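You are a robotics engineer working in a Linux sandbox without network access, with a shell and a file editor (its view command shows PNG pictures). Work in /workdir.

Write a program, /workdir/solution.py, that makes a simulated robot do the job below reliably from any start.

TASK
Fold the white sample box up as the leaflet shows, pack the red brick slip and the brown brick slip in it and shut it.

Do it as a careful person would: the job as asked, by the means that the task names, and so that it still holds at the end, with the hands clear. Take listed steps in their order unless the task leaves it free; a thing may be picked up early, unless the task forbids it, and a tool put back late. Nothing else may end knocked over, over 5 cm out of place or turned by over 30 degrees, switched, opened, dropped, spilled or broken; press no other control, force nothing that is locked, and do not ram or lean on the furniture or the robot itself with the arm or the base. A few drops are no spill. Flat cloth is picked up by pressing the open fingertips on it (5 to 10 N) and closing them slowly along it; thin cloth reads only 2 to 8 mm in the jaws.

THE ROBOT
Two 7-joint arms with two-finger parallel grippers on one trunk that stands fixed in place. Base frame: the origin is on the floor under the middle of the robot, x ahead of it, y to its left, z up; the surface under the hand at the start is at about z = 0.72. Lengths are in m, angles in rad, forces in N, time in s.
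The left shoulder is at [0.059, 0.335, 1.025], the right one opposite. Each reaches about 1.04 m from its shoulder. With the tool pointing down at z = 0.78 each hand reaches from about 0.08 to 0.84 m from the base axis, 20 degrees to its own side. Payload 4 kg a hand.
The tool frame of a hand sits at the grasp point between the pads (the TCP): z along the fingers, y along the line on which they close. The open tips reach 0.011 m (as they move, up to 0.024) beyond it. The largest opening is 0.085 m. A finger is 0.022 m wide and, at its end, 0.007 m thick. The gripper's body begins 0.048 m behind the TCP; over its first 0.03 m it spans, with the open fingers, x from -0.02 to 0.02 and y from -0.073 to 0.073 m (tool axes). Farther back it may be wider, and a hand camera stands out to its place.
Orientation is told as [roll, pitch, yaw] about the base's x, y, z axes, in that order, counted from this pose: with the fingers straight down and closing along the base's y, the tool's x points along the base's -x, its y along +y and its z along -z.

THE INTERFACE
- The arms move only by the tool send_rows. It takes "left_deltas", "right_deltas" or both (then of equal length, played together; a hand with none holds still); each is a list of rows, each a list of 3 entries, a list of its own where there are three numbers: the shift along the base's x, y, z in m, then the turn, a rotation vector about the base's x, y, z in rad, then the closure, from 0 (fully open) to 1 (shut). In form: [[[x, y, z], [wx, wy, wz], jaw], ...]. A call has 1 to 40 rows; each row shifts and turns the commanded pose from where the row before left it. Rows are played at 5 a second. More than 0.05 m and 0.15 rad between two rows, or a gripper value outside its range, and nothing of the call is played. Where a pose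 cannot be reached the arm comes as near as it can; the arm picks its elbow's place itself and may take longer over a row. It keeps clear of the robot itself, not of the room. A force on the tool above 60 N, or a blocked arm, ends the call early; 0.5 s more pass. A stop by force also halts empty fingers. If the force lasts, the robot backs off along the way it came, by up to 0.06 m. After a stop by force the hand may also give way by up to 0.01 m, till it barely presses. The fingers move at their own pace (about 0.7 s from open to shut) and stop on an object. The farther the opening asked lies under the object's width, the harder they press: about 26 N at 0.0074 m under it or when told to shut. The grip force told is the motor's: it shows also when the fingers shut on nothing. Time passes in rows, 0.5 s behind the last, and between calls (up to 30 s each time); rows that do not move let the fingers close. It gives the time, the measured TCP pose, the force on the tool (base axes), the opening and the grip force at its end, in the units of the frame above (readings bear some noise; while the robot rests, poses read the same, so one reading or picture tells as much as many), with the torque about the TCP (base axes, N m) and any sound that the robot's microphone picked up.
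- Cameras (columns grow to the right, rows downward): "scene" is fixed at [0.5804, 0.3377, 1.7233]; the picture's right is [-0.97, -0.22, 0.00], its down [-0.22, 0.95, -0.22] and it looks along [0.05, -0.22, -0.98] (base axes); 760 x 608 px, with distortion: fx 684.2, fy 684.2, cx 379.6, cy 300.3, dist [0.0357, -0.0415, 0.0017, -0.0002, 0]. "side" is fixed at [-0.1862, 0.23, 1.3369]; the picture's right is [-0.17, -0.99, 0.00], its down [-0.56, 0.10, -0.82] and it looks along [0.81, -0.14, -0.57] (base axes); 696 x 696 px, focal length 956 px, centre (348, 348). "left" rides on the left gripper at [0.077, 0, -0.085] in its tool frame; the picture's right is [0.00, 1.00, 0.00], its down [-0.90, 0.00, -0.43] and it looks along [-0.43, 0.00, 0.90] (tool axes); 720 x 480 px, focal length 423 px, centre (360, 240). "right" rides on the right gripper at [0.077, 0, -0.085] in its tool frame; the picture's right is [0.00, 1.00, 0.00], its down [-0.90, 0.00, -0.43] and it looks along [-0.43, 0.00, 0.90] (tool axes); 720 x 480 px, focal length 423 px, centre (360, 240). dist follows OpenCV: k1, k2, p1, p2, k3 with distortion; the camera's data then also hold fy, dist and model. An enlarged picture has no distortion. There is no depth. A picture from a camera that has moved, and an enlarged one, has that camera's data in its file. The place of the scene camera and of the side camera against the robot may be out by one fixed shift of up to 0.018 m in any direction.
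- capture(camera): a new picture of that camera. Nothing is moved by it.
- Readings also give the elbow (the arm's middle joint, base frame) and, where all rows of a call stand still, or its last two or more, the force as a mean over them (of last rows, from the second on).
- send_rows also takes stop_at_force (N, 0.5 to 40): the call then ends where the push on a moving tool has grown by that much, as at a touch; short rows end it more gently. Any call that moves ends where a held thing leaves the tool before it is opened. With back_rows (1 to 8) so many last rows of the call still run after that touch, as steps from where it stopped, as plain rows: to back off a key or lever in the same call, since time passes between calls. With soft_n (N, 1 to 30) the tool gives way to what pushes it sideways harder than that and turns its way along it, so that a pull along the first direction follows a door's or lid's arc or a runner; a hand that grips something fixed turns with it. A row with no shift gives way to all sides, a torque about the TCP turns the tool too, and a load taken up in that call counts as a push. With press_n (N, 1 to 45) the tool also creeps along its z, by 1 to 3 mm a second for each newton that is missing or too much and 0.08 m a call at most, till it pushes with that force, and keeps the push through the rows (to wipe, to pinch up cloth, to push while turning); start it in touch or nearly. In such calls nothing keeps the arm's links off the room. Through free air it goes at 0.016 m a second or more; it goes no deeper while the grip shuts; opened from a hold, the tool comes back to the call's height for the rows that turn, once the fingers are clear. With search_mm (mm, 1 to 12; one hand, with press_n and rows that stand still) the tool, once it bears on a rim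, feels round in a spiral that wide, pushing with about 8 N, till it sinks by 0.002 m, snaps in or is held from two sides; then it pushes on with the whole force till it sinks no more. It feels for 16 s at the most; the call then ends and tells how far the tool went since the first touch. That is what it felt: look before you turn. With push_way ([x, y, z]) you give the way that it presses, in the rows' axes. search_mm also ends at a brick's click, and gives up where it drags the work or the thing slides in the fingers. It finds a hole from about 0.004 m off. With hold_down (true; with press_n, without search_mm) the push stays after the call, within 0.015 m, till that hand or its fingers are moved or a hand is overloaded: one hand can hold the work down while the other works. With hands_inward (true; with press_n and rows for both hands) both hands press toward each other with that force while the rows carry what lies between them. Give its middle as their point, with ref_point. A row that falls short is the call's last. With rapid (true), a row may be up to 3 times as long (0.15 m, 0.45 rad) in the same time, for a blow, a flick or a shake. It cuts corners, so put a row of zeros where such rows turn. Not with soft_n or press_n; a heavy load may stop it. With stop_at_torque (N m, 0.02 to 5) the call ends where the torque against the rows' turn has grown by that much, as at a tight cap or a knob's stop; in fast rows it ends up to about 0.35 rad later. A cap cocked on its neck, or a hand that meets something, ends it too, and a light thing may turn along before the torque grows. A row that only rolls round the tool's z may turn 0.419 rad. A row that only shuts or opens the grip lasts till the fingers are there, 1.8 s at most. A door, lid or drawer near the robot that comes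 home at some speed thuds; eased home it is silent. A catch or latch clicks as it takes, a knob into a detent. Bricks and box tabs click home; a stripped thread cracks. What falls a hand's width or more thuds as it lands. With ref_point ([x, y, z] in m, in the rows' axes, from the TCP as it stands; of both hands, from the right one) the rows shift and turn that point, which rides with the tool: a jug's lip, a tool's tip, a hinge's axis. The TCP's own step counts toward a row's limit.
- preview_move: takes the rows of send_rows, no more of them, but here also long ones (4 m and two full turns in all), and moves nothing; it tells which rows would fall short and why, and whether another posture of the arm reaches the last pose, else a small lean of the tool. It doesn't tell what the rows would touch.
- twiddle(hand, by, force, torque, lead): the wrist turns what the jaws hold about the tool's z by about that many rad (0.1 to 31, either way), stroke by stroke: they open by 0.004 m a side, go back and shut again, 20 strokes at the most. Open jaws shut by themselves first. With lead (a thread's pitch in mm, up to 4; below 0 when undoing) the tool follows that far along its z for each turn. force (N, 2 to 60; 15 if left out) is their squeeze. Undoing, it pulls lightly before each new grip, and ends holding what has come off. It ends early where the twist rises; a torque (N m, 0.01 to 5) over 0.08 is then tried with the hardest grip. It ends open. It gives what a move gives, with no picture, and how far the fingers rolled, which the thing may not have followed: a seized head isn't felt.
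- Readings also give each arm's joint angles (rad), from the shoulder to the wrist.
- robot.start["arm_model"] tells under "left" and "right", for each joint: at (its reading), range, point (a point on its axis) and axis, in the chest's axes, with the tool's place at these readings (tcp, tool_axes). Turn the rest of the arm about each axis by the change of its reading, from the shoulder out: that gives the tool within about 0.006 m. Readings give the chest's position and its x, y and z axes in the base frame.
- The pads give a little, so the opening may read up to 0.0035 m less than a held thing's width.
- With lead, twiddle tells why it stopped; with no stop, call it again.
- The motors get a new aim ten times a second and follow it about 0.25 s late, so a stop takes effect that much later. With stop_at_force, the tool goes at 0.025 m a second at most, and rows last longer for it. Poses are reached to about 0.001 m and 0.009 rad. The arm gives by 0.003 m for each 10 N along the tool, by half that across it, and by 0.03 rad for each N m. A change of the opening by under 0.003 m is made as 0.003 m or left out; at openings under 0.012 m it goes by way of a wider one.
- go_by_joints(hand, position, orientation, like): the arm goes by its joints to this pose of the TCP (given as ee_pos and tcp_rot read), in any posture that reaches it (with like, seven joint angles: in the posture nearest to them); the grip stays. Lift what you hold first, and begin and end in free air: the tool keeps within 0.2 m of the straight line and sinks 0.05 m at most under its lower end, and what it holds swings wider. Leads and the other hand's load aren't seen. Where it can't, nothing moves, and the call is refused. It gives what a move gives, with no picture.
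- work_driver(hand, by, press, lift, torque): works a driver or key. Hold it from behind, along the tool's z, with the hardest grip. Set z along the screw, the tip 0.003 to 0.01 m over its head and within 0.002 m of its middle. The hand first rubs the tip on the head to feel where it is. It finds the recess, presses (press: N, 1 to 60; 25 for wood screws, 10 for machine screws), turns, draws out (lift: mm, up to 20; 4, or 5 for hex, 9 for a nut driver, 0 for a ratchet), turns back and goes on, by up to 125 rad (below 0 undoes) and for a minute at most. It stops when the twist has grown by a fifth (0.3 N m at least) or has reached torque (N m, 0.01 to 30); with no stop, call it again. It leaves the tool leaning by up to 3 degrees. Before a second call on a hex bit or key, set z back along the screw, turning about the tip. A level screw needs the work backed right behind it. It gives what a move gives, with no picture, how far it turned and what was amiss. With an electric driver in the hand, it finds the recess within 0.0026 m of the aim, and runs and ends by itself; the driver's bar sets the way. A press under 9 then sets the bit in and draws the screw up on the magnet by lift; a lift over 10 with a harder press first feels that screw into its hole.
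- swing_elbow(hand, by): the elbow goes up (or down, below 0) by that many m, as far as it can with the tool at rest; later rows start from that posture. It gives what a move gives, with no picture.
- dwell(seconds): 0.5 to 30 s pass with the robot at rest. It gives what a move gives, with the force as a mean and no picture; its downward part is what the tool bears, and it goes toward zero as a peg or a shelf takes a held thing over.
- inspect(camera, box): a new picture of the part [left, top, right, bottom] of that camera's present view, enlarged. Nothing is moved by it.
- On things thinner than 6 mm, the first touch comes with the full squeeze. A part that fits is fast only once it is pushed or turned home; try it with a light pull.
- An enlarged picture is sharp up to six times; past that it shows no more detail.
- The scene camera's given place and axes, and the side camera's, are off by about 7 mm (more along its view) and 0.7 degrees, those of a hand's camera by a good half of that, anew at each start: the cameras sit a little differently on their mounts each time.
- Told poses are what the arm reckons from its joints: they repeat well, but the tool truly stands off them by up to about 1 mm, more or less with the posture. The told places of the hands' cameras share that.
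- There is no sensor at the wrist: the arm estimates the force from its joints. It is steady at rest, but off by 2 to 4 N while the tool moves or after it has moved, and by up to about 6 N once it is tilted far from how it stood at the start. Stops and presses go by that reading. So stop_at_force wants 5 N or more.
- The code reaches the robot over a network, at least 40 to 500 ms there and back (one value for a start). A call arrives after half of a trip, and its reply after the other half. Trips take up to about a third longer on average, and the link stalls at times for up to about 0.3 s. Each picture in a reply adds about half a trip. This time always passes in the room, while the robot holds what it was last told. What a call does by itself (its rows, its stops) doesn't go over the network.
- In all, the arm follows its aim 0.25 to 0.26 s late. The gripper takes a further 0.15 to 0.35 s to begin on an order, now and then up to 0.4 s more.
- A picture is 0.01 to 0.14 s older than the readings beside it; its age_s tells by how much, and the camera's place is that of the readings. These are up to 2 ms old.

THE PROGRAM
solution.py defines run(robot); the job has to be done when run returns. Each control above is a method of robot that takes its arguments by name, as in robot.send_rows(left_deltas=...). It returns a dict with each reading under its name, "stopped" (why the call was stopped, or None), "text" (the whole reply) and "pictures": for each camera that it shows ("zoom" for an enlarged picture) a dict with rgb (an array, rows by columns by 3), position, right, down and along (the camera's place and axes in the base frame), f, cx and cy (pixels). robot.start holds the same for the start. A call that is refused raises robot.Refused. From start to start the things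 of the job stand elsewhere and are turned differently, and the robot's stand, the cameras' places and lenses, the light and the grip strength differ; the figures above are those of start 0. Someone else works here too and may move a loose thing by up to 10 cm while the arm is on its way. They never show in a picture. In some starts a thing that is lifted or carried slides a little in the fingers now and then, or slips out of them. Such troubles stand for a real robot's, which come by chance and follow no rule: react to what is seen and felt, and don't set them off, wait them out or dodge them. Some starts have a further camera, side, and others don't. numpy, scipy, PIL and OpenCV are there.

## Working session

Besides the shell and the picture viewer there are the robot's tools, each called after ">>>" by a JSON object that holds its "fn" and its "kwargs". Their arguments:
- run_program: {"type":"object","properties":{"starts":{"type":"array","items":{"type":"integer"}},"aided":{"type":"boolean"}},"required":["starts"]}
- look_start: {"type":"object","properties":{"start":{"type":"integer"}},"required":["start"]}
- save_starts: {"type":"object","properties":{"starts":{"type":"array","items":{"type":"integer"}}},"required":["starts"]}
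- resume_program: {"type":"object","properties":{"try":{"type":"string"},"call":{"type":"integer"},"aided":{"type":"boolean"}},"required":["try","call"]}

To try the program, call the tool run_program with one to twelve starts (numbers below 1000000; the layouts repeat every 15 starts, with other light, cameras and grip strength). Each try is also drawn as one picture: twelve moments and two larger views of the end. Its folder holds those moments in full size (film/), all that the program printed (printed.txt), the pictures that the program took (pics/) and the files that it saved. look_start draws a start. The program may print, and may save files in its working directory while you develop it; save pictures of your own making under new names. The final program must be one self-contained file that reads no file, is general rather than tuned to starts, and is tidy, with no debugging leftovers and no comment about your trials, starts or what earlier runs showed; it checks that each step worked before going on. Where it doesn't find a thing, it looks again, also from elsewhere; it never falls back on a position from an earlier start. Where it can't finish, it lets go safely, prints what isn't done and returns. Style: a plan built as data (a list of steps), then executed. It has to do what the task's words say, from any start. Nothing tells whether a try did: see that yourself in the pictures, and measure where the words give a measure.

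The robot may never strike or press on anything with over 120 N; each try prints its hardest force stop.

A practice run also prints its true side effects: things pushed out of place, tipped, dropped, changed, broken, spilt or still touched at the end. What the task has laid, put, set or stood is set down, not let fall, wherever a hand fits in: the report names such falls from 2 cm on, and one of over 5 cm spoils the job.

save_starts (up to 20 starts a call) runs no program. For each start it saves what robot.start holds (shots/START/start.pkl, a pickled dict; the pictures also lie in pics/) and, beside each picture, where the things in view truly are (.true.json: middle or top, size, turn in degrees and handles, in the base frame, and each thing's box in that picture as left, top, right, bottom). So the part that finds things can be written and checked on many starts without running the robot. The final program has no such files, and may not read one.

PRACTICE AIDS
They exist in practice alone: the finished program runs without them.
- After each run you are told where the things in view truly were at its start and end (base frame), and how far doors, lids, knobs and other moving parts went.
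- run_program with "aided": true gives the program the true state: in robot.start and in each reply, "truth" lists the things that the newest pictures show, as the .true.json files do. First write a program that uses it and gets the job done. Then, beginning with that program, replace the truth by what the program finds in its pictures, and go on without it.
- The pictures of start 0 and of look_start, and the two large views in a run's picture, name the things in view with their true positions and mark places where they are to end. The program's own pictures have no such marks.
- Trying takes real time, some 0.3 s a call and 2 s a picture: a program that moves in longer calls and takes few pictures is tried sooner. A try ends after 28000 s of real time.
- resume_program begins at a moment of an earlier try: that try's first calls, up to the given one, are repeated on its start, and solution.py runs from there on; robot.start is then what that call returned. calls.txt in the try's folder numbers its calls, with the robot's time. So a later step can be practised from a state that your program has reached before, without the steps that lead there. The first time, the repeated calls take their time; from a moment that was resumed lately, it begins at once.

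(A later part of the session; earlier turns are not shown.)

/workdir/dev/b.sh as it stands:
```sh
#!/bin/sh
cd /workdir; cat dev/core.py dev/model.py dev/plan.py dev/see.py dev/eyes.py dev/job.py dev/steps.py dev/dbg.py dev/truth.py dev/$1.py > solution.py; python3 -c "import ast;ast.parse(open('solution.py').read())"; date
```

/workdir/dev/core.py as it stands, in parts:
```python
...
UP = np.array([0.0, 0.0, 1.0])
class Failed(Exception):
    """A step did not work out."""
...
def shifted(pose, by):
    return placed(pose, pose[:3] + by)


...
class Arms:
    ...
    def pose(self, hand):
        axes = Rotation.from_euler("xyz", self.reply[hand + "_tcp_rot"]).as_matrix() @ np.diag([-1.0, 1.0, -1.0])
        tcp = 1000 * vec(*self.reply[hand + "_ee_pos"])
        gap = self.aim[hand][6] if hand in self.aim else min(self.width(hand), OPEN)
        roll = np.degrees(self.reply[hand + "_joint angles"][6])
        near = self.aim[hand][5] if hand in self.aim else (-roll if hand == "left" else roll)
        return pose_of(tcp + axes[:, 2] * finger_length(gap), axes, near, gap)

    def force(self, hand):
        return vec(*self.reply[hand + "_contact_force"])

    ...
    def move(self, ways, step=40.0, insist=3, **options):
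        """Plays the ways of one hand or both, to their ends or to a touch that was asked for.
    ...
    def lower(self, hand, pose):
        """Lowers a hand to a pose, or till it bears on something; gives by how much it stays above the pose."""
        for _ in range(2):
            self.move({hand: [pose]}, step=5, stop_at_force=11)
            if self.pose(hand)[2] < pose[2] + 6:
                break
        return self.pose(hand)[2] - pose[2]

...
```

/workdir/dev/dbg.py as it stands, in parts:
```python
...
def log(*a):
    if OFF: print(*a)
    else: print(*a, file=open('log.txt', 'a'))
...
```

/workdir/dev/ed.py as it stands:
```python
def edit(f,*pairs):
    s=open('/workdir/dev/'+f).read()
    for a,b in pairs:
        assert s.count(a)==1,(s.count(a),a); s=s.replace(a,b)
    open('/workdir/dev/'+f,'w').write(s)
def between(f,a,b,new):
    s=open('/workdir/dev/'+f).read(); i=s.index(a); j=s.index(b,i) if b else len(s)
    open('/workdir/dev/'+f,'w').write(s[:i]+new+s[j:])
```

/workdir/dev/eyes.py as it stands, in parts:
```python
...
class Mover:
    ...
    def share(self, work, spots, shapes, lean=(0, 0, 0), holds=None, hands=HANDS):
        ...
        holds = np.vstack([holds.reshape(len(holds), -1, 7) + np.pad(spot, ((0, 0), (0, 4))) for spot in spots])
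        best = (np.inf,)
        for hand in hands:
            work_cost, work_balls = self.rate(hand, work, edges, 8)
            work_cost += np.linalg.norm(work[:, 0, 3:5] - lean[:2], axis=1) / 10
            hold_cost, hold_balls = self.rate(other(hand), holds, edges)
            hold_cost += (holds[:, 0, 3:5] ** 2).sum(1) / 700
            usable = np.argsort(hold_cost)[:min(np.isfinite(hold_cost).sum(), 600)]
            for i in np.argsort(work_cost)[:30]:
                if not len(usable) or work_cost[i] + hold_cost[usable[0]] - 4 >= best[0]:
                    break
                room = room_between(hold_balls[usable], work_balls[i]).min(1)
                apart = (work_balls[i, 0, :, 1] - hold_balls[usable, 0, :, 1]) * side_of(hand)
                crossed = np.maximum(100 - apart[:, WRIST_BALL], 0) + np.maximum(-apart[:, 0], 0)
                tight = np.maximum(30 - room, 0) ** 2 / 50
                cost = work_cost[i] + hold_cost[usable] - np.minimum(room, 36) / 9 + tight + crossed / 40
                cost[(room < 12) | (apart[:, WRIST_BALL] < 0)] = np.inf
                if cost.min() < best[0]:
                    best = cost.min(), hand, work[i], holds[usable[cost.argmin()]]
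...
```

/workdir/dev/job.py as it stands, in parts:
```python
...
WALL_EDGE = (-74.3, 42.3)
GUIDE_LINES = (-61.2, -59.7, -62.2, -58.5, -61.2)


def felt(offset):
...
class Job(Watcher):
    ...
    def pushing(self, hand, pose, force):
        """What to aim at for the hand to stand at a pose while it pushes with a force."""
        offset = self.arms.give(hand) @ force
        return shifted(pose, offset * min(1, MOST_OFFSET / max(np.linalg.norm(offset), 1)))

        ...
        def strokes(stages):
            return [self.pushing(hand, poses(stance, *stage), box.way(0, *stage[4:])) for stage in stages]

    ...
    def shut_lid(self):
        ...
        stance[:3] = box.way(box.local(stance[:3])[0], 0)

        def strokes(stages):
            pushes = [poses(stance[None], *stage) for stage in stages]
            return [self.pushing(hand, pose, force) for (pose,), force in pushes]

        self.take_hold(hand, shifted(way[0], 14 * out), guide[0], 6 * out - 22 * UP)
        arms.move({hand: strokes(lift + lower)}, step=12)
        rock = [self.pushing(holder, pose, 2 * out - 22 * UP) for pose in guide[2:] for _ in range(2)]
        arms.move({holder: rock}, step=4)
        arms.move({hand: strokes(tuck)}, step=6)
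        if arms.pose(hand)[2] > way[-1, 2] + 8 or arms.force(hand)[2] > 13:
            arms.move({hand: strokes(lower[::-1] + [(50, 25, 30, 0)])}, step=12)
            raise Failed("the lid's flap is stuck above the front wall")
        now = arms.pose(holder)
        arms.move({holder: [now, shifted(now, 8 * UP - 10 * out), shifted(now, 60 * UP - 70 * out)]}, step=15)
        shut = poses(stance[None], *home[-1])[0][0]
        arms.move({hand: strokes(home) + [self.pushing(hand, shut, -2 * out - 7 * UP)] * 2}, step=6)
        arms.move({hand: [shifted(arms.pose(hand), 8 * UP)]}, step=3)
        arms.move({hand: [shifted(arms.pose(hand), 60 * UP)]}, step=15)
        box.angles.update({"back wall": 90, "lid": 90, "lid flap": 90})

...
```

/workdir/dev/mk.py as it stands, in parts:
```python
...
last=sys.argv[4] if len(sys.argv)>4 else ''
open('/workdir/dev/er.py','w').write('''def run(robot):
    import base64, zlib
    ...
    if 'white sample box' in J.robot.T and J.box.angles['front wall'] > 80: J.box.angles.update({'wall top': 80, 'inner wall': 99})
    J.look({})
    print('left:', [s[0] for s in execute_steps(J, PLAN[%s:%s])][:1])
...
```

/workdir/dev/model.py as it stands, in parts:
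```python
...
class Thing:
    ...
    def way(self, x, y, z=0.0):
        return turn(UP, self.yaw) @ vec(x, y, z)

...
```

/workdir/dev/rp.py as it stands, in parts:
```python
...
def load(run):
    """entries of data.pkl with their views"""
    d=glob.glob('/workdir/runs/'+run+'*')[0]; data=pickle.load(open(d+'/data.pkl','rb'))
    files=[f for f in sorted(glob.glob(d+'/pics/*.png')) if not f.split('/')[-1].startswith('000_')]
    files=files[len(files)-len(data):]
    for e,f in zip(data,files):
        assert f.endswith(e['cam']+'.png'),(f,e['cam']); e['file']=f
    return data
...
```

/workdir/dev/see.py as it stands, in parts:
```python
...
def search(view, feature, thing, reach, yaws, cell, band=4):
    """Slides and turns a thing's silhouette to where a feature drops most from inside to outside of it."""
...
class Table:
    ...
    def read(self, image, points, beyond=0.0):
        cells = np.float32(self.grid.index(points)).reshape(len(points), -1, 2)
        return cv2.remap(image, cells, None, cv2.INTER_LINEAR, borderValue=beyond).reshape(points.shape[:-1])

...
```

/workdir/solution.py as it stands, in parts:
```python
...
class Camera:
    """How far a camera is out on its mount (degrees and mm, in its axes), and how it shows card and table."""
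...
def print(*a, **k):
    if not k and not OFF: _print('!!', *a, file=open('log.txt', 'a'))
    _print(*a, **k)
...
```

View /workdir/v/a.png

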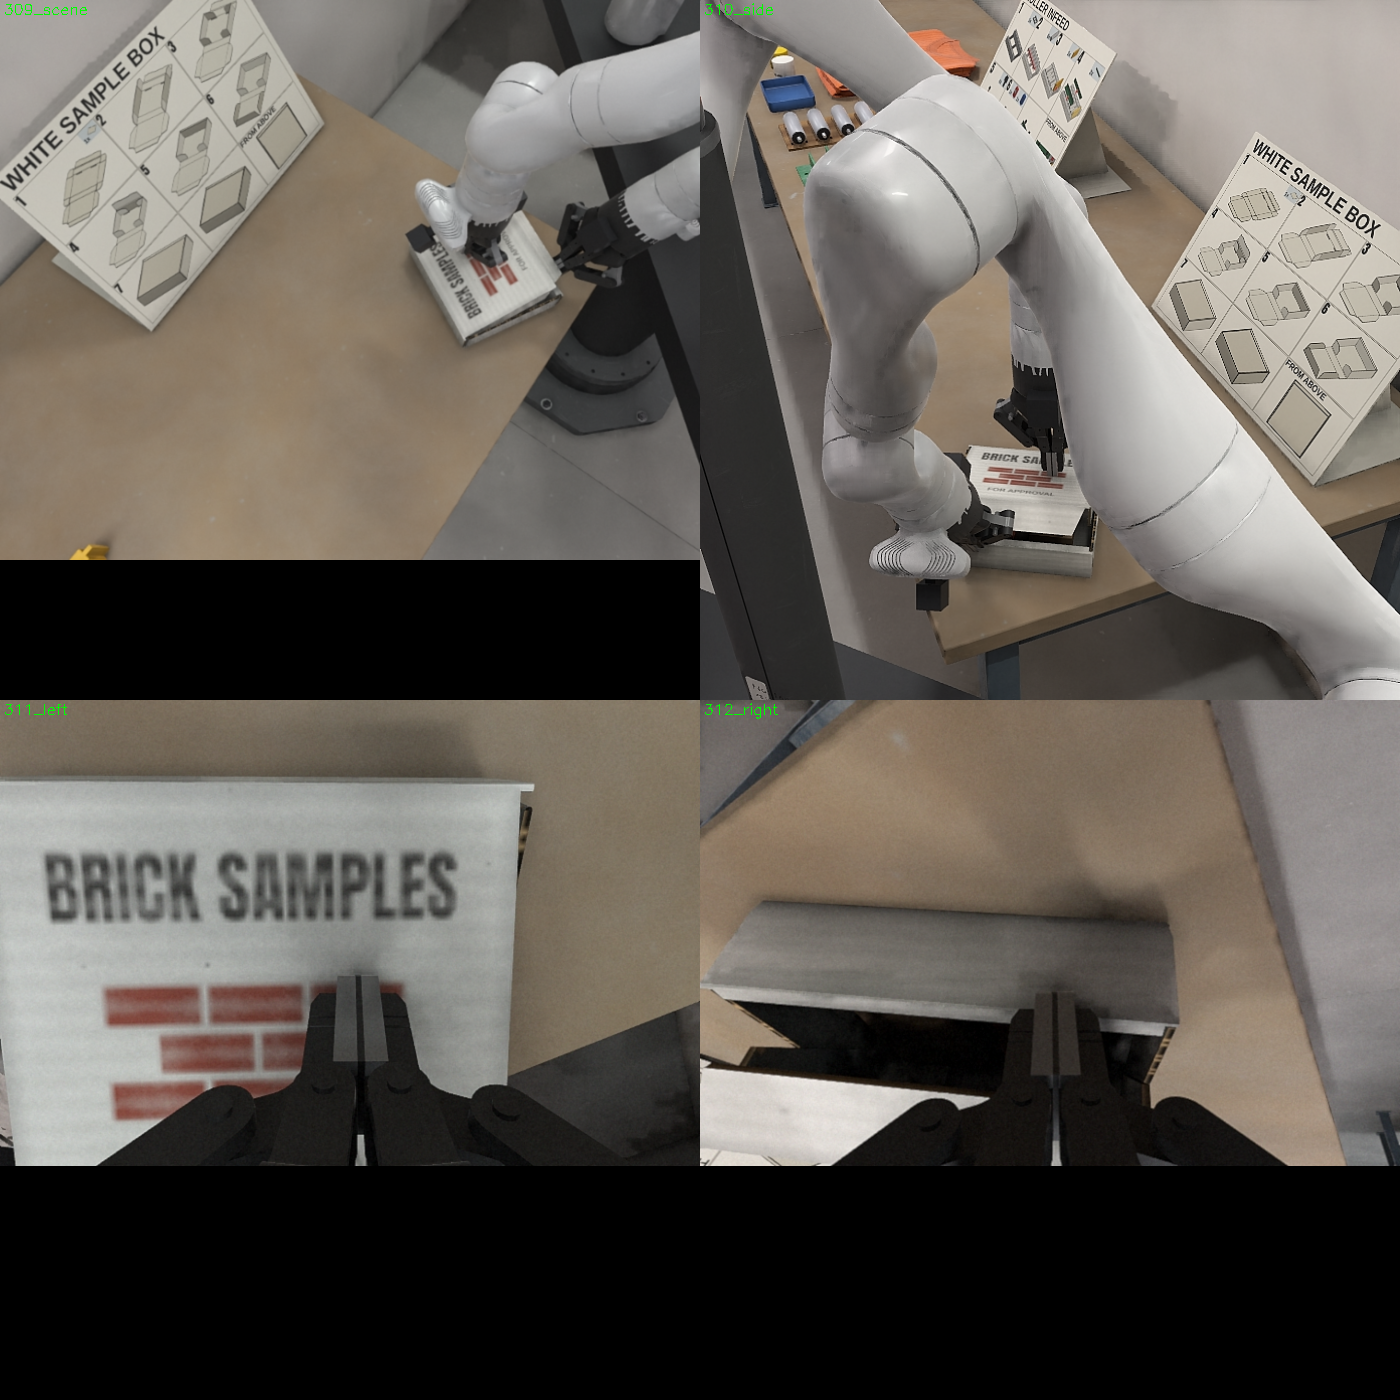

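```bash
cd /workdir; cat > /tmp/nr.py <<'EOF'
import sys,pickle,json,glob,numpy as np
sys.path.insert(0,'/workdir')
import solution as S
from PIL import Image
S.OFF=True
data=pickle.load(open('runs/074_start1022/data.pkl','rb')); e=[x for x in data if x['call']>=219][0]
cams={k:S.Camera((0.4,4)) for k in e['errors']}
for k,(er,h) in e['errors'].items(): cams[k].error,cams[k].hues=er,h
def view(n):
    f='runs/073_start1022/pics/'+n; j=json.load(open(f+'.json')); j['rgb']=np.array(Image.open(f+'.png')); c=n.split('_')[1]
    balls=[x for x in data if x['cam']==c][-1]['balls']
    return j
print(json.load(open('runs/073_start1022/pics/307_left.json')))
print(e['belief'])
EOF
python3 /tmp/nr.py; cat dev/off.py
```

```text
{'position': [0.6274, 0.1739, 1.0592], 'right': [-0.5059, -0.8625, 0.004], 'down': [-0.7761, 0.4572, 0.4342], 'along': [-0.3763, 0.2166, -0.9008], 'f': 423.2, 'cx': 360.0, 'cy': 240.0, 'age_s': 0.041}
(array([402.45931221,  68.22080411, 720.        ]), np.float64(-72.71580874222632), {'floor': 0.0, 'right side': 88, 'left side': 88, 'right front ear': 90, 'left front ear': 90, 'right back ear': np.float64(83.24805346492776), 'left back ear': np.float64(85.82132958228496), 'front wall': np.float64(89.45491025096956), 'wall top': np.float64(26.236240303262353), 'inner wall': np.float64(89.46303801861878), 'back wall': 15, 'lid': 0.0, 'right lid wing': np.float64(91.33255634877172), 'left lid wing': np.float64(93.4250866485633), 'lid flap': np.float64(65.57972394468746)})
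import sys,time; sys.path.insert(0,'dev'); sys.path.insert(0,'.'); from fake import Fake
import solution as S, numpy as np
S.OFF=True; V=len(sys.argv)>2
out=[]
S.log=lambda *a:out.append(' '.join(map(str,a)))
class Off(S.Dev):
    def pushing(s,h,p,f): return p
    def view(s,n): return None
    def unwind(s): pass
    def spot_slip(s,*a): return True
    def make_sure(s,c): s.doubtful.discard(c)
    def carry(s,c,g,o):
        S.Job.carry(s,c,g,o); s.slips[c]=g
    def report(s,t): pass
    def share(s,work,spots,shapes,*a,**k):
        try: return S.Dev.share(s,work,spots,shapes,*a,**k)
        except S.Failed:
            import pickle; pickle.dump((s.box,s.table,dict(s.arms.aim),work,spots,shapes,k),open('v/share_%d.pkl'%n,'wb')); raise
    def travel(s,*a,**k):
        try: S.Job.travel(s,*a,**k)
        except S.Failed:
            out.append('  travel failed %.0f %s %s'%(s.room,{h:S.r0(np.r_[s.box.local(p[:3]),p[3:]]) for h,p in s.arms.aim.items()},{h:S.r0(np.r_[s.box.local(p[:3]),p[3:]]) for h,p in a[0].items()})); raise
        if s.room<10:
            g={**s.arms.aim}; b={h:S.posture(h,g[h]) for h in S.HANDS}
            out.append('  travel room %.0f %s; at end: between %.0f things %s ease %s'%(s.room,sys._getframe(1).f_code.co_name,S.room_between(b['left'][0],b['right'][0]),S.r0([s.room_from_things(b[h][0]) for h in S.HANDS]),S.r0([b[h][1] for h in S.HANDS])))
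S.find_slip=lambda v,c,s,r:(1,s); S.lid_lies_level=lambda v,b:True; S.fit=lambda v,f,b,*a,**k:(b,100,0); S.locate=lambda v,b,w:(b,100,0); S.measure=lambda v,b,w:b
def width(s,h):
    f=sys._getframe(1).f_code.co_name
    return 50 if f in('carry','grasp') else 9 if f in('draw_near','roll_front') else 1000*s.reply[h+'_width']
S.Arms.width=width; S.Arms.raise_elbows=lambda s,h:setattr(OBJ[0],'room',sys._getframe(1).f_locals.get('room',99)); OBJ=[0]
def survey(s):
    v=S.View(s.cameras['scene'],s.robot.start['pictures']['scene'],s.arms.balls('scene')); S.guess_hues(v); t=s.true_box()
    _,r=S.find_box(v,t,50,range(-6,7,3)); S.learn_hues(v,r); v.camera.error[3:]+=v.mount[0]@(t.origin-r.origin)
    s.box,s.table=t,S.Table(v,t); next(s.wide_views()); rim=t.edges(); s.overlook(rim,235); s.overlook(rim,190,True); s.overlook(rim,60)
    import glob,pickle
    for f in sorted(glob.glob('runs/*_start*/survey.pkl'))[::-1]:
        if int(f.split('start')[1].split('/')[0])%15==n%15 and int(f[5:8])>=59:
            T=pickle.load(open(f,'rb'))['table']; s.table.inside,s.table.clear=T['inside'],T['clear']; s.table.leaflet=S.Leaflet(T['leaflet']['origin'],T['leaflet']['yaw']); break
    for c in('red','brown'):
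        b=s.robot.T.get(c+' brick slip',dict(centre=(.47,-.2),yaw=80)); s.slips[c]=S.Slip((1000*b['centre'][0],1000*b['centre'][1],720),b['yaw'])
    out.append('  leaf %s %.0f left %.0f'%(S.r0(t.local(s.table.leaflet.origin)[:2]),S.wrap(s.table.leaflet.yaw-t.yaw+90),s.table.read(s.table.inside,t.at(-100,0)[None])[0]+100))
S.Job.survey=survey; S.TRIES=1
S.print=lambda *a:out.append('!! '+' '.join(map(str,a)))
for n in eval(sys.argv[1]):
    t=time.time(); f=Fake(n); out.clear(); J=OBJ[0]=Off(f); left=S.execute(J,[])
    for st in S.PLAN:
        if S.execute_steps(J,[st]):
            out.append('!! not done '+st[0])
            J.box.angles.update({k:85 for k in st[3]})
    print(n,'cpu %.0f robot %.0f'%(time.time()-t,f.r['time_s']),'end',S.r0([*J.box.at(0,182)[:2],J.box.yaw]))
    for l in out:
        if V or l.startswith(('!!','  leaf','  travel','  choose make','  choose XX')): print(l)
```

```bash
cd /workdir; python3 dev/mk.py 074_start1022 220 18; sed -i 's/    J.look({})/    J.box.angles.update({"back wall": 49, "lid": 45, "lid flap": 57}); J.look(LID_WAY); _print(J.box.angles)/' dev/er.py; dev/b.sh er
```

```text
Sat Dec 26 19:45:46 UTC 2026
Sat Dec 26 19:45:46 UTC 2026
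```

>>> {"fn": "resume_program", "kwargs": {"try": "073_start1022", "call": 265, "aided": true}}

```text
start 1022: the program ran to its end; ended at 679 s after 18 calls; force stops 1, the hardest at 60 N; side effects: none; picture: runs/077_start1022/film.png
truly, at the start (base frame, m): white sample box middle [0.596, 0.158, 0.721], turned -73.0 degrees; red brick slip middle [0.381, -0.023, 0.73], turned 143.0 degrees; white sample box inside top [0.598, 0.158, 0.723], turned -73.0 degrees; brown brick slip middle [0.522, -0.074, 0.73], turned 40.0 degrees; white sample box left front ear middle [0.475, 0.225, 0.721], turned to 0.0 degrees (shut 90.0, open 0.0); white sample box left side middle [0.566, 0.254, 0.721], turned to 0.0 degrees (shut 90.0, open 0.0); white sample box front wall middle [0.506, 0.129, 0.721], turned to -0.0 degrees (shut 90.0, open 0.0); white sample box wall top middle [0.485, 0.123, 0.721], turned to 0.0 degrees (shut 90.0, open 0.0); white sample box inner wall middle [0.463, 0.116, 0.721], turned to 0.0 degrees (shut 90.0, open 0.0); white sample box left back ear middle [0.654, 0.282, 0.721], turned to 0.0 degrees (shut 90.0, open 0.0); white sample box back wall middle [0.685, 0.186, 0.721], turned to -0.0 degrees (shut 90.0, open 0.0); white sample box right front ear middle [0.536, 0.033, 0.721], turned to 0.0 degrees (shut 90.0, open 0.0); white sample box right side middle [0.626, 0.061, 0.721], turned to 0.0 degrees (shut 90.0, open 0.0); white sample box left lid wing middle [0.745, 0.3, 0.721], turned to 0.0 degrees (shut 90.0, open 0.0); white sample box right back ear middle [0.715, 0.089, 0.721], turned to 0.0 degrees (shut 90.0, open 0.0); white sample box lid middle [0.77, 0.212, 0.721], turned to 0.0 degrees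 (shut 90.0, open 0.0)
truly, at the end (base frame, m): white sample box middle [0.405, 0.068, 0.721], turned -74.0 degrees; red brick slip middle [0.401, 0.104, 0.733], turned -164.0 degrees; white sample box inside top [0.407, 0.069, 0.723], turned -74.0 degrees; brown brick slip middle [0.42, 0.039, 0.733], turned 17.0 degrees; white sample box wall top middle [0.337, 0.048, 0.761], turned to 85.4 degrees (shut 90.0, open 0.0); white sample box left back ear middle [0.456, 0.145, 0.741], turned to 89.3 degrees (shut 90.0, open 0.0); white sample box front wall middle [0.334, 0.047, 0.741], turned to 89.2 degrees (shut 90.0, open 0.0); white sample box inner wall middle [0.34, 0.049, 0.742], turned to 93.6 degrees (shut 90.0, open 0.0); white sample box lid flap middle [0.345, 0.051, 0.742], turned to 85.0 degrees (shut 90.0, open 0.0); white sample box left lid wing middle [0.388, 0.143, 0.744], turned to 90.5 degrees (shut 90.0, open 0.0); white sample box left side middle [0.382, 0.146, 0.741], turned to 90.2 degrees (shut 90.0, open 0.0); white sample box right lid wing middle [0.431, -0.004, 0.744], turned to 90.6 degrees (shut 90.0, open 0.0); white sample box right side middle [0.428, -0.01, 0.741], turned to 90.1 degrees (shut 90.0, open 0.0); white sample box lid middle [0.412, 0.07, 0.759], turned to 94.3 degrees (shut 90.0, open 0.0); white sample box back wall middle [0.477, 0.089, 0.741], turned to 86.8 degrees (shut 90.0, open 0.0); white sample box left front ear middle [0.321, 0.103, 0.741], turned to 89.5 degrees (shut 90.0, open 0.0)
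truly, parts that move: white sample box left front ear turns from 90 (shut) to 0 (open) degrees: 0 at the start, 0 to 89.5 on the way, 89.5 at the end; white sample box left side turns from 90 (shut) to 0 (open) degrees: 0 at the start, 0 to 90.2 on the way, 90.2 at the end; white sample box front wall turns from 90 (shut) to 0 (open) degrees: -0 at the start, -0 to 90.7 on the way, 89.2 at the end; white sample box wall top turns from 90 (shut) to 0 (open) degrees: 0 at the start, 0 to 85.6 on the way, 85.4 at the end; white sample box inner wall turns from 90 (shut) to 0 (open) degrees: 0 at the start, 0 to 93.6 on the way, 93.6 at the end; white sample box left back ear turns from 90 (shut) to 0 (open) degrees: 0 at the start, 0 to 91 on the way, 89.3 at the end; white sample box back wall turns from 90 (shut) to 0 (open) degrees: -0 at the start, -0 to 90.4 on the way, 86.8 at the end; white sample box right front ear turns from 90 (shut) to 0 (open) degrees: 0 at the start, 0 to 0 on the way, 0 at the end
{'floor': 0.0, 'right side': 88, 'left side': 88, 'right front ear': 90, 'left front ear': 90, 'right back ear': np.float64(83.24805346492776), 'left back ear': np.float64(85.82132958228496), 'front wall': np.float64(89.45491025096956), 'wall top': 80, 'inner wall': 99, 'back wall': np.float64(48.73792412241927), 'lid': np.float64(46.502725573225526), 'right lid wing': np.float64(91.33255634877172), 'left lid wing': np.float64(93.4250866485633), 'lid flap': 57}
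left: []
```

```bash
cd /workdir; cut -c1-200 runs/077_start1022/log.txt
```

```text
 #221 t=648 travel:1012 l[-120,108,234] F[1,-1,0] w0 r[74,-110,235] F[-1,1,2] w0 room 34 rs=90 ls=90 rbe=86 lbe=86 fw=89 wt=86 iw=93 bw=49 lid=45 rlw=91 llw=91 lf=57 X=405 Y=68 A=-74
 ~ locate look good 267 bad 59 shift 1.1
LOOK t=648 box[405,68,-74] err[0.6,-2.5] 0.6 rs=90-2 ls=90-2 rfe=90+0 lfe=90+0 rbe=86-3 lbe=86+0 fw=89+0 wt=86-6 iw=93+6 bw=49+0 lid=45+2 rlw=91+0 llw=91+2 lf=57+0 red[-37,6] e3 brown[32,10] e1
== shut the lid (call 223)
  share left [-30,103,138] [-2,9,17] hold [45,-73,44] [-29,0,195] room 26
 #224 t=656 travel:1012 l[-30,117,176] F[1,0,3] w0 r[45,-74,94] F[-1,0,2] w0 room 80 lfe=90
 ~ locate has_moved good 153 bad 32 shift 0.7
 #227 t=658 approach:1163 l[-29,117,137] F[0,0,3] w0 r[46,-73,56] F[0,0,3] w0  
 #228 t=660 take_hold:1211 l[-31,116,137] F[1,1,3] w0 r[45,-72,42] F[-2,-2,17] w0  
 #229 t=664 shut_lid:1786 l[-31,29,80] F[1,0,6] w0 r[45,-73,42] F[-2,-3,20] w0  rbe=91 lbe=91 bw=81 lid=68
 #230 t=666 shut_lid:1788 l[-31,24,64] F[0,3,5] w0 r[45,-75,42] F[0,-4,18] w0  rbe=89 lbe=89 bw=84 lid=77 lf=83
 #231 t=667 shut_lid:1789 l[-32,12,50] F[1,2,4] w0 r[45,-75,42] F[0,-4,18] w0  bw=90 lid=84 lf=95
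 #232 t=670 shut_lid:1794 l[-32,13,50] F[1,2,3] w0 r[44,-146,103] F[-2,-1,1] w0  bw=88 lid=86 lf=91
 #233 t=672 shut_lid:1796 l[-32,-16,39] F[3,0,3] w0 r[44,-145,102] F[-2,0,1] w0  lid=94 lf=86
 #234 t=674 shut_lid:1797 l[-33,-16,47] F[2,-1,0] w0 r[44,-145,102] F[-2,0,1] w0  
 #235 t=676 shut_lid:1798 l[-34,-16,108] F[0,-2,-0] w0 r[44,-145,102] F[-2,0,1] w0  
 #236 t=678 travel:1012 l[-120,100,210] F[2,0,2] w0 r[77,-115,210] F[0,1,-0] w0 room 48 
 ~ locate look good 200 bad 57 shift 3.5
LOOK t=678 box[405,68,-74] err[-2.6,-2.1] 0.6 rbe=89-6 lbe=89-3 bw=87+0 lid=94-4 lf=85+5 red[-34,6] e3 brown[35,9] e1
!! left: []
```

```bash
cd /workdir; cat > /tmp/st.py <<'EOF'
import glob,re,collections,numpy as np
E=collections.defaultdict(list)
for f in sorted(glob.glob('runs/0[67][0-9]_start*/log.txt')):
    if int(f[5:8]) not in (66,69,72,74): continue
    step='survey'; last=None; L=open(f).read().split('\n')
    for i,l in enumerate(L):
        if l.startswith('== '):
            step=l[3:].split(' (')[0]
            if step=='shut the lid':
                nxt=[x for x in L[i+1:i+22] if 'shut_lid' in x or '!!' in x]
                rock=[x for x in nxt if 'shut_lid' in x][1:3]
                print(f[5:18].ljust(14),last,'STUCK' if any('stuck' in x for x in nxt) else '     ',*[re.sub(r' F\[.*?\] w0','',x.split('shut_lid:')[1][5:]) for x in rock[1:]], wt)
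        m=re.search(r'^(LOOK|SURVEY).*err\[(.*?),(.*?)\] (\S+)',l)
        if m: last=[float(m.group(k)) for k in (2,3,4)]; E[step].append(last)
        m=re.search(r'^LOOK.* (wt=\d+[+-]\d+)',l)
        if m: wt=m.group(1)
for k,v in E.items():
    v=np.array(v); v=v[abs(v).max(1)<8]; print(k.ljust(45),len(v),v.mean(0).round(1),v.std(0).round(1))
EOF
python3 /tmp/st.py
```

```text
066_start120/  [1.8, 2.0, 0.5]       l[-31,15,51] r[45,-77,42]  lid=82 lf=103 wt=88-6
066_start139/  [0.6, 1.1, -0.1]       l[-30,15,51] r[45,-76,42]  lid=81 lf=103 wt=89-8
066_start156/  [-1.5, 0.5, -0.8]       l[30,15,51] r[-45,-76,42]  lid=82 lf=103 wt=89-8
066_start175/  [1.3, -1.3, -0.1]       l[29,20,56] r[-45,-76,42]  lid=76 lf=96 wt=86-13
066_start175/  [2.3, -1.4, 0.6]       l[-45,-76,42] r[30,14,51]  bw=91 lid=82 lf=97 wt=86-13
066_start192/  [1.3, -1.3, 0.4]       l[-31,12,49] r[45,-77,43]  lid=84 lf=95 wt=77+5
066_start209/  [0.0, 1.9, -0.1]       l[-30,16,52] r[45,-76,42]  lid=81 lf=105 wt=82-4
066_start213/  [0.9, 0.4, -0.5]       l[-30,16,50] r[45,-76,42]  lid=83 lf=97 wt=85-9
066_start241/  [2.5, -2.0, 0.8]       l[29,12,47] r[-45,-76,42]  lid=85 wt=88-38
066_start241/  [2.8, -0.1, 0.6]       l[-45,-74,42] r[30,13,50]   wt=88-38
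066_start241/  [0.3, 2.1, 0.8]       wt=88-38
066_start264/  [-0.1, -0.1, -0.2]       l[30,16,50] r[-45,-76,43]  lid=82 lf=99 wt=75+6
069_start301/  [1.3, 0.4, 0.2]       l[30,15,51] r[-45,-76,41]  lid=82 lf=102 Y=-27 wt=88-13
069_start313/  [1.2, -1.1, -0.2]       l[-30,16,52] r[45,-75,41]  lid=81 lf=100 wt=86-53
069_start317/  [0.9, 0.7, 0.7]       l[30,15,51] r[-44,-76,42]  lid=81 lf=103 wt=77-14
069_start335/  [0.1, 1.2, -0.3]       l[30,17,51] r[-45,-75,42]  lid=81 lf=105 wt=89-60
069_start352/  [-0.2, 1.4, -0.6]       l[31,16,51] r[-45,-76,43]  lid=82 lf=103 wt=76+4
069_start369/  [-1.2, -1.1, -0.2]       l[29,14,50] r[-45,-76,42]  lid=83 lf=96 wt=84-3
069_start386/  [-0.9, 1.1, -0.3]       l[29,16,51] r[-45,-76,43]  bw=91 lid=82 lf=103 wt=76-16
069_start404/  [0.8, -0.5, 0.4]       l[-31,16,50] r[45,-75,43]  lid=82 lf=100 wt=81-1
072_start422/  [1.9, 1.2, 0.5]       l[30,17,52] r[-44,-75,42]  lid=82 lf=103 wt=88-35
072_start431/  [-0.4, 1.4, -0.3]       l[-30,16,51] r[45,-76,42]  lid=82 lf=102 wt=83-16
072_start442/  [-0.7, 2.9, 0.5]       l[31,16,51] r[-45,-77,43]  lid=81 lf=105 wt=76+4
072_start453/  [1.5, 0.4, 0.6]       l[-30,15,52] r[45,-76,43]  lid=81 lf=104 wt=88-8
072_start474/  [-1.7, -1.8, -0.4]       l[30,13,49] r[-45,-76,42]  lid=84 lf=95 wt=81-1
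072_start480/  [-0.1, 1.7, -0.4]       l[-30,16,51] r[45,-76,42]  lid=82 lf=102 wt=89-9
072_start499/  [-0.0, -0.4, 1.0]       l[-30,14,50] r[46,-76,42]  lid=83 lf=97 wt=89-9
072_start516/  [-0.6, 1.3, -0.4]       l[29,17,52] r[-45,-76,42]  lid=80 lf=105 wt=88-9
072_start533/  [-1.2, 1.2, -0.3]       l[-29,16,50] r[45,-77,43]  lid=82 lf=99 wt=79+0
072_start550/  [-1.3, 1.5, 0.2]       l[29,17,51] r[-45,-76,43]  lid=81 lf=105 wt=89-32
074_start1022  [1.8, -1.7, 0.4]       l[29,15,51] r[-45,-75,42]  lid=81 lf=98 wt=86-60
074_start1043  [0.3, -1.9, 0.1]       l[-31,13,48] r[45,-77,42]  lid=85 lf=95 wt=85-5
074_start1064  [-0.5, -0.6, 0.6]       l[-30,14,50] r[45,-76,42]  lid=83 lf=96 wt=87-8
find the things                               31 [ 0.2 -0.9  0.2] [0.9 1.2 0.4]
fold the left side up                         44 [-0.2 -0.8  0.2] [1.2 1.3 0.3]
fold the right side up                        32 [ 0.2 -0.6  0.1] [0.9 1.1 0.3]
fold the right back ear in                    31 [ 0.3 -0.7  0.1] [1.  1.3 0.3]
fold the right front ear in                   31 [ 0.1 -0.7  0.2] [0.8 1.3 0.3]
fold the left front ear in                    31 [-0.1 -0.7  0.2] [1.  1.4 0.4]
fold the left back ear in                     31 [-0.1 -0.6  0.1] [0.9 1.4 0.3]
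crease the front                              31 [0.3 0.7 0.1] [0.9 1.2 0.4]
roll the front over the ears and lock it      37 [0.2 0.6 0. ] [1.  1.1 0.4]
pack the red slip                             37 [0.  0.3 0.1] [1.  1.1 0.3]
push the red slip aside                       30 [0.1 0.  0. ] [1.2 1.1 0.3]
pack the brown slip                           32 [ 0.1 -0.   0. ] [1.1 1.2 0.4]
bring the lid within reach                    30 [-0.2  0.4  0.1] [1.  1.2 0.4]
fold the right lid wing up                    30 [-0.1  0.7  0.1] [1.1 1.2 0.4]
fold the left lid wing up                     35 [-0.1  0.4  0.1] [1.2 1.2 0.5]
fold the lid flap up                          30 [-0.3  0.3  0. ] [1.1 1.3 0.4]
crease the back wall                          30 [0.3 0.3 0.1] [1.1 1.3 0.5]
shut the lid                                  32 [-0.4  0.2  0.1] [2.  1.2 0.4]
have the red slip in the box                  21 [-0.2  0.1  0. ] [1.  1.2 0.4]
have the brown slip in the box                21 [-0.1  0.2  0. ] [0.9 1.3 0.4]
```

```bash
cd /workdir; cat > /tmp/e.py <<'EOF'
import sys; sys.path.insert(0,'/workdir/dev')
from ed import edit, between
between('job.py','        rock = [self.pushing(holder, pose, 2 * out','        now = arms.pose(holder)\n        arms.move({holder: [now, shifted(now, 8',
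'''        for _ in range(GUIDE_STEPS):
            rock = [self.pushing(holder, pose, 2 * out - 22 * UP) for pose in guide[2:] for _ in range(2)]
            arms.move({holder: rock}, step=4)
            arms.move({hand: strokes(tuck)}, step=6)
            if arms.pose(hand)[2] < way[-1, 2] + 8 and arms.force(hand)[2] < 13 and not TEST:
                break
            arms.move({hand: strokes(lower[-1:] * 2)}, step=6)
            leaning, guide = guide[0], guide + np.r_[GUIDE_STEP * out, 0, 0, 0, 0]
            arms.move({holder: [self.pushing(holder, leaning, -22 * UP), shifted(leaning, 4 * UP),
                                shifted(guide[0], 4 * UP), self.pushing(holder, guide[0], 6 * out - 22 * UP)]}, step=4)
        else:
            arms.move({hand: strokes(lower[::-1] + [(50, 25, 30, 0)])}, step=12)
            raise Failed("the lid's flap is stuck above the front wall")
''')
edit('job.py',('GUIDE_LINES = (-61.2, -59.7, -62.2, -58.5, -61.2)\n','GUIDE_LINES = (-61.2, -59.7, -62.2, -58.5, -61.2)\nGUIDE_STEPS, GUIDE_STEP, TEST = 3, 1.8, False\n'))
edit('eyes.py',('''            for i in np.argsort(work_cost)[:30]:
                if not len(usable) or work_cost[i] + hold_cost[usable[0]] - 4 >= best[0]:
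''','''            for rank, i in enumerate(np.argsort(work_cost)):
                if not len(usable) or work_cost[i] + hold_cost[usable[0]] - 4 >= best[0] or rank > 30 and best[1:]:
'''))
EOF
python3 /tmp/e.py; python3 dev/mk.py 074_start1022 220 18 >/dev/null; sed -i 's/^    J.look({})/    global TEST, GUIDE_STEPS, GUIDE_STEP, GUIDE_LINES, TRIES; TEST, GUIDE_STEPS, GUIDE_STEP, GUIDE_LINES, TRIES = True, 9, 1.2, (-62.2,), 1; J.look(LID_WAY)/' dev/er.py; dev/b.sh er
```

```text
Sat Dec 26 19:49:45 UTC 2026
```

>>> {"fn": "resume_program", "kwargs": {"try": "073_start1022", "call": 242, "aided": true}}

```text
start 1022: the program ran to its end; ended at 708 s after 52 calls; force stops 0; side effects: none; picture: runs/078_start1022/film.png
truly, at the start (base frame, m): white sample box middle [0.596, 0.158, 0.721], turned -73.0 degrees; red brick slip middle [0.381, -0.023, 0.73], turned 143.0 degrees; white sample box inside top [0.598, 0.158, 0.723], turned -73.0 degrees; brown brick slip middle [0.522, -0.074, 0.73], turned 40.0 degrees; white sample box left front ear middle [0.475, 0.225, 0.721], turned to 0.0 degrees (shut 90.0, open 0.0); white sample box left side middle [0.566, 0.254, 0.721], turned to 0.0 degrees (shut 90.0, open 0.0); white sample box front wall middle [0.506, 0.129, 0.721], turned to -0.0 degrees (shut 90.0, open 0.0); white sample box wall top middle [0.485, 0.123, 0.721], turned to 0.0 degrees (shut 90.0, open 0.0); white sample box inner wall middle [0.463, 0.116, 0.721], turned to 0.0 degrees (shut 90.0, open 0.0); white sample box left back ear middle [0.654, 0.282, 0.721], turned to 0.0 degrees (shut 90.0, open 0.0); white sample box back wall middle [0.685, 0.186, 0.721], turned to -0.0 degrees (shut 90.0, open 0.0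); white sample box right front ear middle [0.536, 0.033, 0.721], turned to 0.0 degrees (shut 90.0, open 0.0); white sample box right side middle [0.626, 0.061, 0.721], turned to 0.0 degrees (shut 90.0, open 0.0); white sample box left lid wing middle [0.745, 0.3, 0.721], turned to 0.0 degrees (shut 90.0, open 0.0); white sample box right back ear middle [0.715, 0.089, 0.721], turned to 0.0 degrees (shut 90.0, open 0.0); white sample box lid middle [0.77, 0.212, 0.721], turned to 0.0 degrees (shut 90.0, open 0.0)
truly, at the end (base frame, m): white sample box middle [0.408, 0.071, 0.721], turned -76.0 degrees; red brick slip middle [0.405, 0.107, 0.733], turned -166.0 degrees; white sample box inside top [0.41, 0.072, 0.723], turned -76.0 degrees; brown brick slip middle [0.422, 0.041, 0.733], turned 14.0 degrees; white sample box left lid wing middle [0.454, 0.162, 0.818], turned to 90.2 degrees (shut 90.0, open 0.0); white sample box lid flap middle [0.456, 0.084, 0.888], turned to 66.5 degrees (shut 90.0, open 0.0); white sample box right lid wing middle [0.492, 0.013, 0.818], turned to 90.7 degrees (shut 90.0, open 0.0); white sample box lid middle [0.487, 0.091, 0.819], turned to 52.3 degrees (shut 90.0, open 0.0); white sample box right front ear middle [0.354, -0.002, 0.741], turned to 89.5 degrees (shut 90.0, open 0.0); white sample box wall top middle [0.34, 0.054, 0.761], turned to 84.5 degrees (shut 90.0, open 0.0); white sample box right side middle [0.429, -0.008, 0.741], turned to 88.9 degrees (shut 90.0, open 0.0); white sample box left back ear middle [0.464, 0.147, 0.741], turned to 85.6 degrees (shut 90.0, open 0.0); white sample box inner wall middle [0.343, 0.055, 0.742], turned to 94.4 degrees (shut 90.0, open 0.0); white sample box front wall middle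 [0.336, 0.053, 0.741], turned to 89.2 degrees (shut 90.0, open 0.0); white sample box left side middle [0.388, 0.151, 0.741], turned to 88.8 degrees (shut 90.0, open 0.0); white sample box right back ear middle [0.493, 0.031, 0.741], turned to 86.0 degrees (shut 90.0, open 0.0)
truly, parts that move: white sample box left front ear turns from 90 (shut) to 0 (open) degrees: 0 at the start, -77.9 to 148.6 on the way, 89.5 at the end; white sample box left side turns from 90 (shut) to 0 (open) degrees: 0 at the start, 0 to 161.1 on the way, 88.8 at the end; white sample box front wall turns from 90 (shut) to 0 (open) degrees: -0 at the start, -0.1 to 90.8 on the way, 89.2 at the end; white sample box wall top turns from 90 (shut) to 0 (open) degrees: 0 at the start, 0 to 89.9 on the way, 84.5 at the end; white sample box inner wall turns from 90 (shut) to 0 (open) degrees: 0 at the start, 0 to 128.4 on the way, 94.4 at the end; white sample box left back ear turns from 90 (shut) to 0 (open) degrees: 0 at the start, -77.9 to 161.1 on the way, 85.6 at the end; white sample box back wall turns from 90 (shut) to 0 (open) degrees: -0 at the start, -0.9 to 90.7 on the way, 51.8 at the end; white sample box right front ear turns from 90 (shut) to 0 (open) degrees: 0 at the start, -78.9 to 150.8 on the way, 89.5 at the end
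shut the lid: the lid's flap is stuck above the front wall
left: ['shut the lid']
```

```bash
cd /workdir; cut -c1-170 runs/078_start1022/log.txt
```

```text
 #221 t=589 travel:1012 l[-102,173,211] F[0,0,2] w0 r[136,98,210] F[1,0,2] w0 room 114 rs=89 ls=89 rfe=90 rbe=86 lbe=84 wt=86 iw=93 bw=10 lid=3 rlw=92 llw=91 lf=66 X=404 
 ~ locate look good 372 bad 80 shift 1.6
LOOK t=589 box[404,69,-73] err[1.4,-2.9] 0.7 rs=89-1 ls=89-1 rfe=90+0 lfe=90+0 rbe=86-3 lbe=84+2 fw=89+0 wt=86-6 iw=93+6 bw=10+0 lid=3+0 rlw=92-1 llw=91+2 lf=66+0 red[-34
== shut the lid (call 223)
  share left [30,258,16] [0,3,18] hold [-45,-74,44] [-29,-1,196] room 30
 #224 t=599 travel:1012 l[30,272,94] F[0,-1,3] w0 r[-44,-73,134] F[-3,2,2] w0 room 55 lfe=90 fw=89
  [225] right hand out of reach, approached as far as the arm can: row 1
 ~ locate has_moved good 122 bad 53 shift 2.2
 #228 t=603 approach:1163 l[30,272,15] F[0,1,2] w0 r[-45,-73,56] F[-1,1,2] w0  
 #229 t=605 take_hold:1212 l[30,271,18] F[0,1,1] w0 r[-44,-73,41] F[0,-1,17] w0  
 #231 t=615 shut_lid:1787 l[29,24,64] F[2,3,7] w0 r[-45,-74,41] F[-1,-3,17] w0  rbe=90 bw=90 lid=70
 #232 t=617 shut_lid:1790 l[29,23,64] F[1,4,7] w0 r[-45,-76,42] F[0,-2,17] w0  lf=88
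 #233 t=619 shut_lid:1791 l[29,19,56] F[-2,9,15] w0 r[-45,-75,42] F[1,-2,18] w0  lid=76 lf=95
 #234 t=620 shut_lid:1794 l[29,23,63] F[1,2,3] w0 r[-45,-75,42] F[0,-1,18] w0  lid=79 lf=92
 #235 t=624 shut_lid:1796 l[29,24,63] F[1,4,5] w0 r[-45,-72,41] F[-3,-2,18] w0  bw=86 lid=76 lf=73
 #236 t=626 shut_lid:1790 l[29,23,64] F[1,4,6] w0 r[-45,-73,42] F[0,-4,17] w0  lf=87
 #237 t=628 shut_lid:1791 l[30,14,51] F[2,5,7] w0 r[-45,-73,42] F[0,-4,17] w0  bw=91 lid=81 lf=99
 #238 t=629 shut_lid:1794 l[30,23,63] F[2,0,1] w0 r[-45,-73,42] F[0,-4,17] w0  bw=86 lid=84 lf=91
 #239 t=633 shut_lid:1796 l[30,23,63] F[1,1,2] w0 r[-45,-71,42] F[-4,-4,19] w0  lid=77 lf=76
 #240 t=635 shut_lid:1790 l[30,23,64] F[1,1,4] w0 r[-45,-72,42] F[-1,-1,17] w0  lf=88
 #241 t=636 shut_lid:1791 l[30,14,51] F[2,4,6] w0 r[-45,-72,42] F[-1,-2,17] w0  bw=89 lid=83 lf=95
 #242 t=638 shut_lid:1794 l[29,23,63] F[1,0,1] w0 r[-45,-72,42] F[-2,-1,16] w0  bw=86 lid=86 lf=90
 #243 t=642 shut_lid:1796 l[29,24,63] F[2,2,2] w0 r[-44,-70,41] F[-1,-1,16] w0  lid=77 lf=74
 #244 t=644 shut_lid:1790 l[29,23,64] F[1,1,4] w0 r[-44,-71,42] F[1,-3,15] w0  lf=86
 #245 t=646 shut_lid:1791 l[29,13,49] F[1,1,3] w0 r[-44,-71,42] F[1,-3,16] w0  bw=88 lid=85 lf=93
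 #246 t=647 shut_lid:1794 l[29,24,63] F[1,0,0] w0 r[-44,-71,42] F[0,-3,16] w0  bw=86 lf=90
 #247 t=651 shut_lid:1796 l[29,24,63] F[1,1,2] w0 r[-44,-69,42] F[0,-1,15] w0  lid=77 lf=76 X=406
 #248 t=653 shut_lid:1790 l[29,24,64] F[1,0,3] w0 r[-44,-70,42] F[1,-1,18] w0  lf=87
 #249 t=654 shut_lid:1791 l[29,14,51] F[2,2,6] w0 r[-44,-70,42] F[0,-2,18] w0  bw=89 lid=84 lf=95
 #250 t=656 shut_lid:1794 l[30,24,63] F[1,-1,1] w0 r[-44,-69,42] F[0,-2,17] w0  bw=86 lid=86 lf=90
 #251 t=660 shut_lid:1796 l[30,24,63] F[0,0,2] w0 r[-43,-68,42] F[0,-2,18] w0  lid=78 lf=76 A=-75
 #252 t=662 shut_lid:1790 l[30,24,64] F[0,0,3] w0 r[-43,-69,42] F[2,-3,16] w0  lf=87
 #253 t=664 shut_lid:1791 l[30,14,51] F[1,1,4] w0 r[-43,-69,42] F[1,-3,16] w0  bw=88 lid=85 lf=92
 #254 t=665 shut_lid:1794 l[30,24,64] F[0,1,0] w0 r[-43,-68,42] F[1,-2,16] w0  bw=86 lid=87 lf=90 Y=71
 #255 t=669 shut_lid:1796 l[30,24,64] F[1,2,3] w0 r[-44,-67,42] F[-3,-1,16] w0  lid=77 lf=72
 #256 t=671 shut_lid:1790 l[30,24,65] F[1,2,4] w0 r[-45,-68,42] F[0,-3,17] w0  lf=85
 #257 t=673 shut_lid:1791 l[30,14,50] F[0,2,3] w0 r[-45,-68,42] F[0,-3,17] w0  lid=86 lf=92
 #258 t=675 shut_lid:1794 l[30,24,63] F[1,-1,2] w0 r[-45,-68,42] F[0,-3,16] w0  
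 #259 t=679 shut_lid:1796 l[30,24,63] F[1,0,2] w0 r[-44,-66,42] F[-1,-2,18] w0  lf=89
 #260 t=681 shut_lid:1790 l[30,24,63] F[1,0,3] w0 r[-44,-67,42] F[-1,-3,18] w0  lid=84 lf=92
 #261 t=682 shut_lid:1791 l[30,15,50] F[1,2,5] w0 r[-44,-67,42] F[-1,-3,18] w0  lid=87 lf=90
 #262 t=684 shut_lid:1794 l[30,24,63] F[-1,0,-0] w0 r[-44,-67,42] F[-1,-3,19] w0  
 #263 t=688 shut_lid:1796 l[30,24,63] F[0,0,0] w0 r[-44,-65,42] F[-3,-2,18] w0  lid=80 X=408
 #264 t=690 shut_lid:1790 l[30,24,64] F[-1,1,1] w0 r[-44,-65,42] F[-2,-3,18] w0  lid=77
 #265 t=692 shut_lid:1791 l[30,15,52] F[2,4,5] w0 r[-44,-65,42] F[-1,-3,18] w0  lid=84 lf=97
 #266 t=693 shut_lid:1794 l[29,25,63] F[1,1,0] w0 r[-44,-65,42] F[-1,-3,18] w0  lid=86 lf=92
 #267 t=697 shut_lid:1796 l[29,25,64] F[0,3,1] w0 r[-44,-64,42] F[0,-2,20] w0  lid=77 lf=82
 #268 t=701 shut_lid:1799 l[30,140,136] F[0,-1,2] w0 r[-44,-64,42] F[0,-2,20] w0  bw=52 lid=52 lf=66
!! shut the lid: the lid's flap is stuck above the front wall
 #269 t=703 let_go:1821 l[30,140,136] F[0,-1,2] w0 r[-41,-65,101] F[0,1,-0] w0  rbe=86
 #270 t=707 travel:1012 l[-119,116,211] F[1,0,2] w0 r[91,-46,210] F[1,1,0] w0 room 100 
 ~ locate look good 222 bad 41 shift 5.2
LOOK t=707 box[408,71,-76] err[0.3,-1.7] 0.4 bw=52-1 lid=52+1 red[-36,6] e2 brown[34,8] e1
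!! left: ['shut the lid']
```

```bash
cd /workdir; cat > /tmp/e.py <<'EOF'
import sys; sys.path.insert(0,'/workdir/dev')
from ed import edit, between
between('job.py','            arms.move({holder: [self.pushing(holder, leaning, -22','        else:\n            arms.move({hand: strokes(lower[::-1]',
'''            hop = [shifted(pose, 7 * UP) for pose in (leaning, leaning, guide[0], guide[0])]
            arms.move({holder: [leaning, *hop, self.pushing(holder, guide[0], 6 * out - 22 * UP)]}, step=4)
''')
EOF
python3 /tmp/e.py; sed -i 's/True, 9, 1.2, (-62.2,), 1/True, 4, 1.5, (-54.5,), 1/' dev/er.py; dev/b.sh er
```

```text
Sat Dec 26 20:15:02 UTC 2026
```

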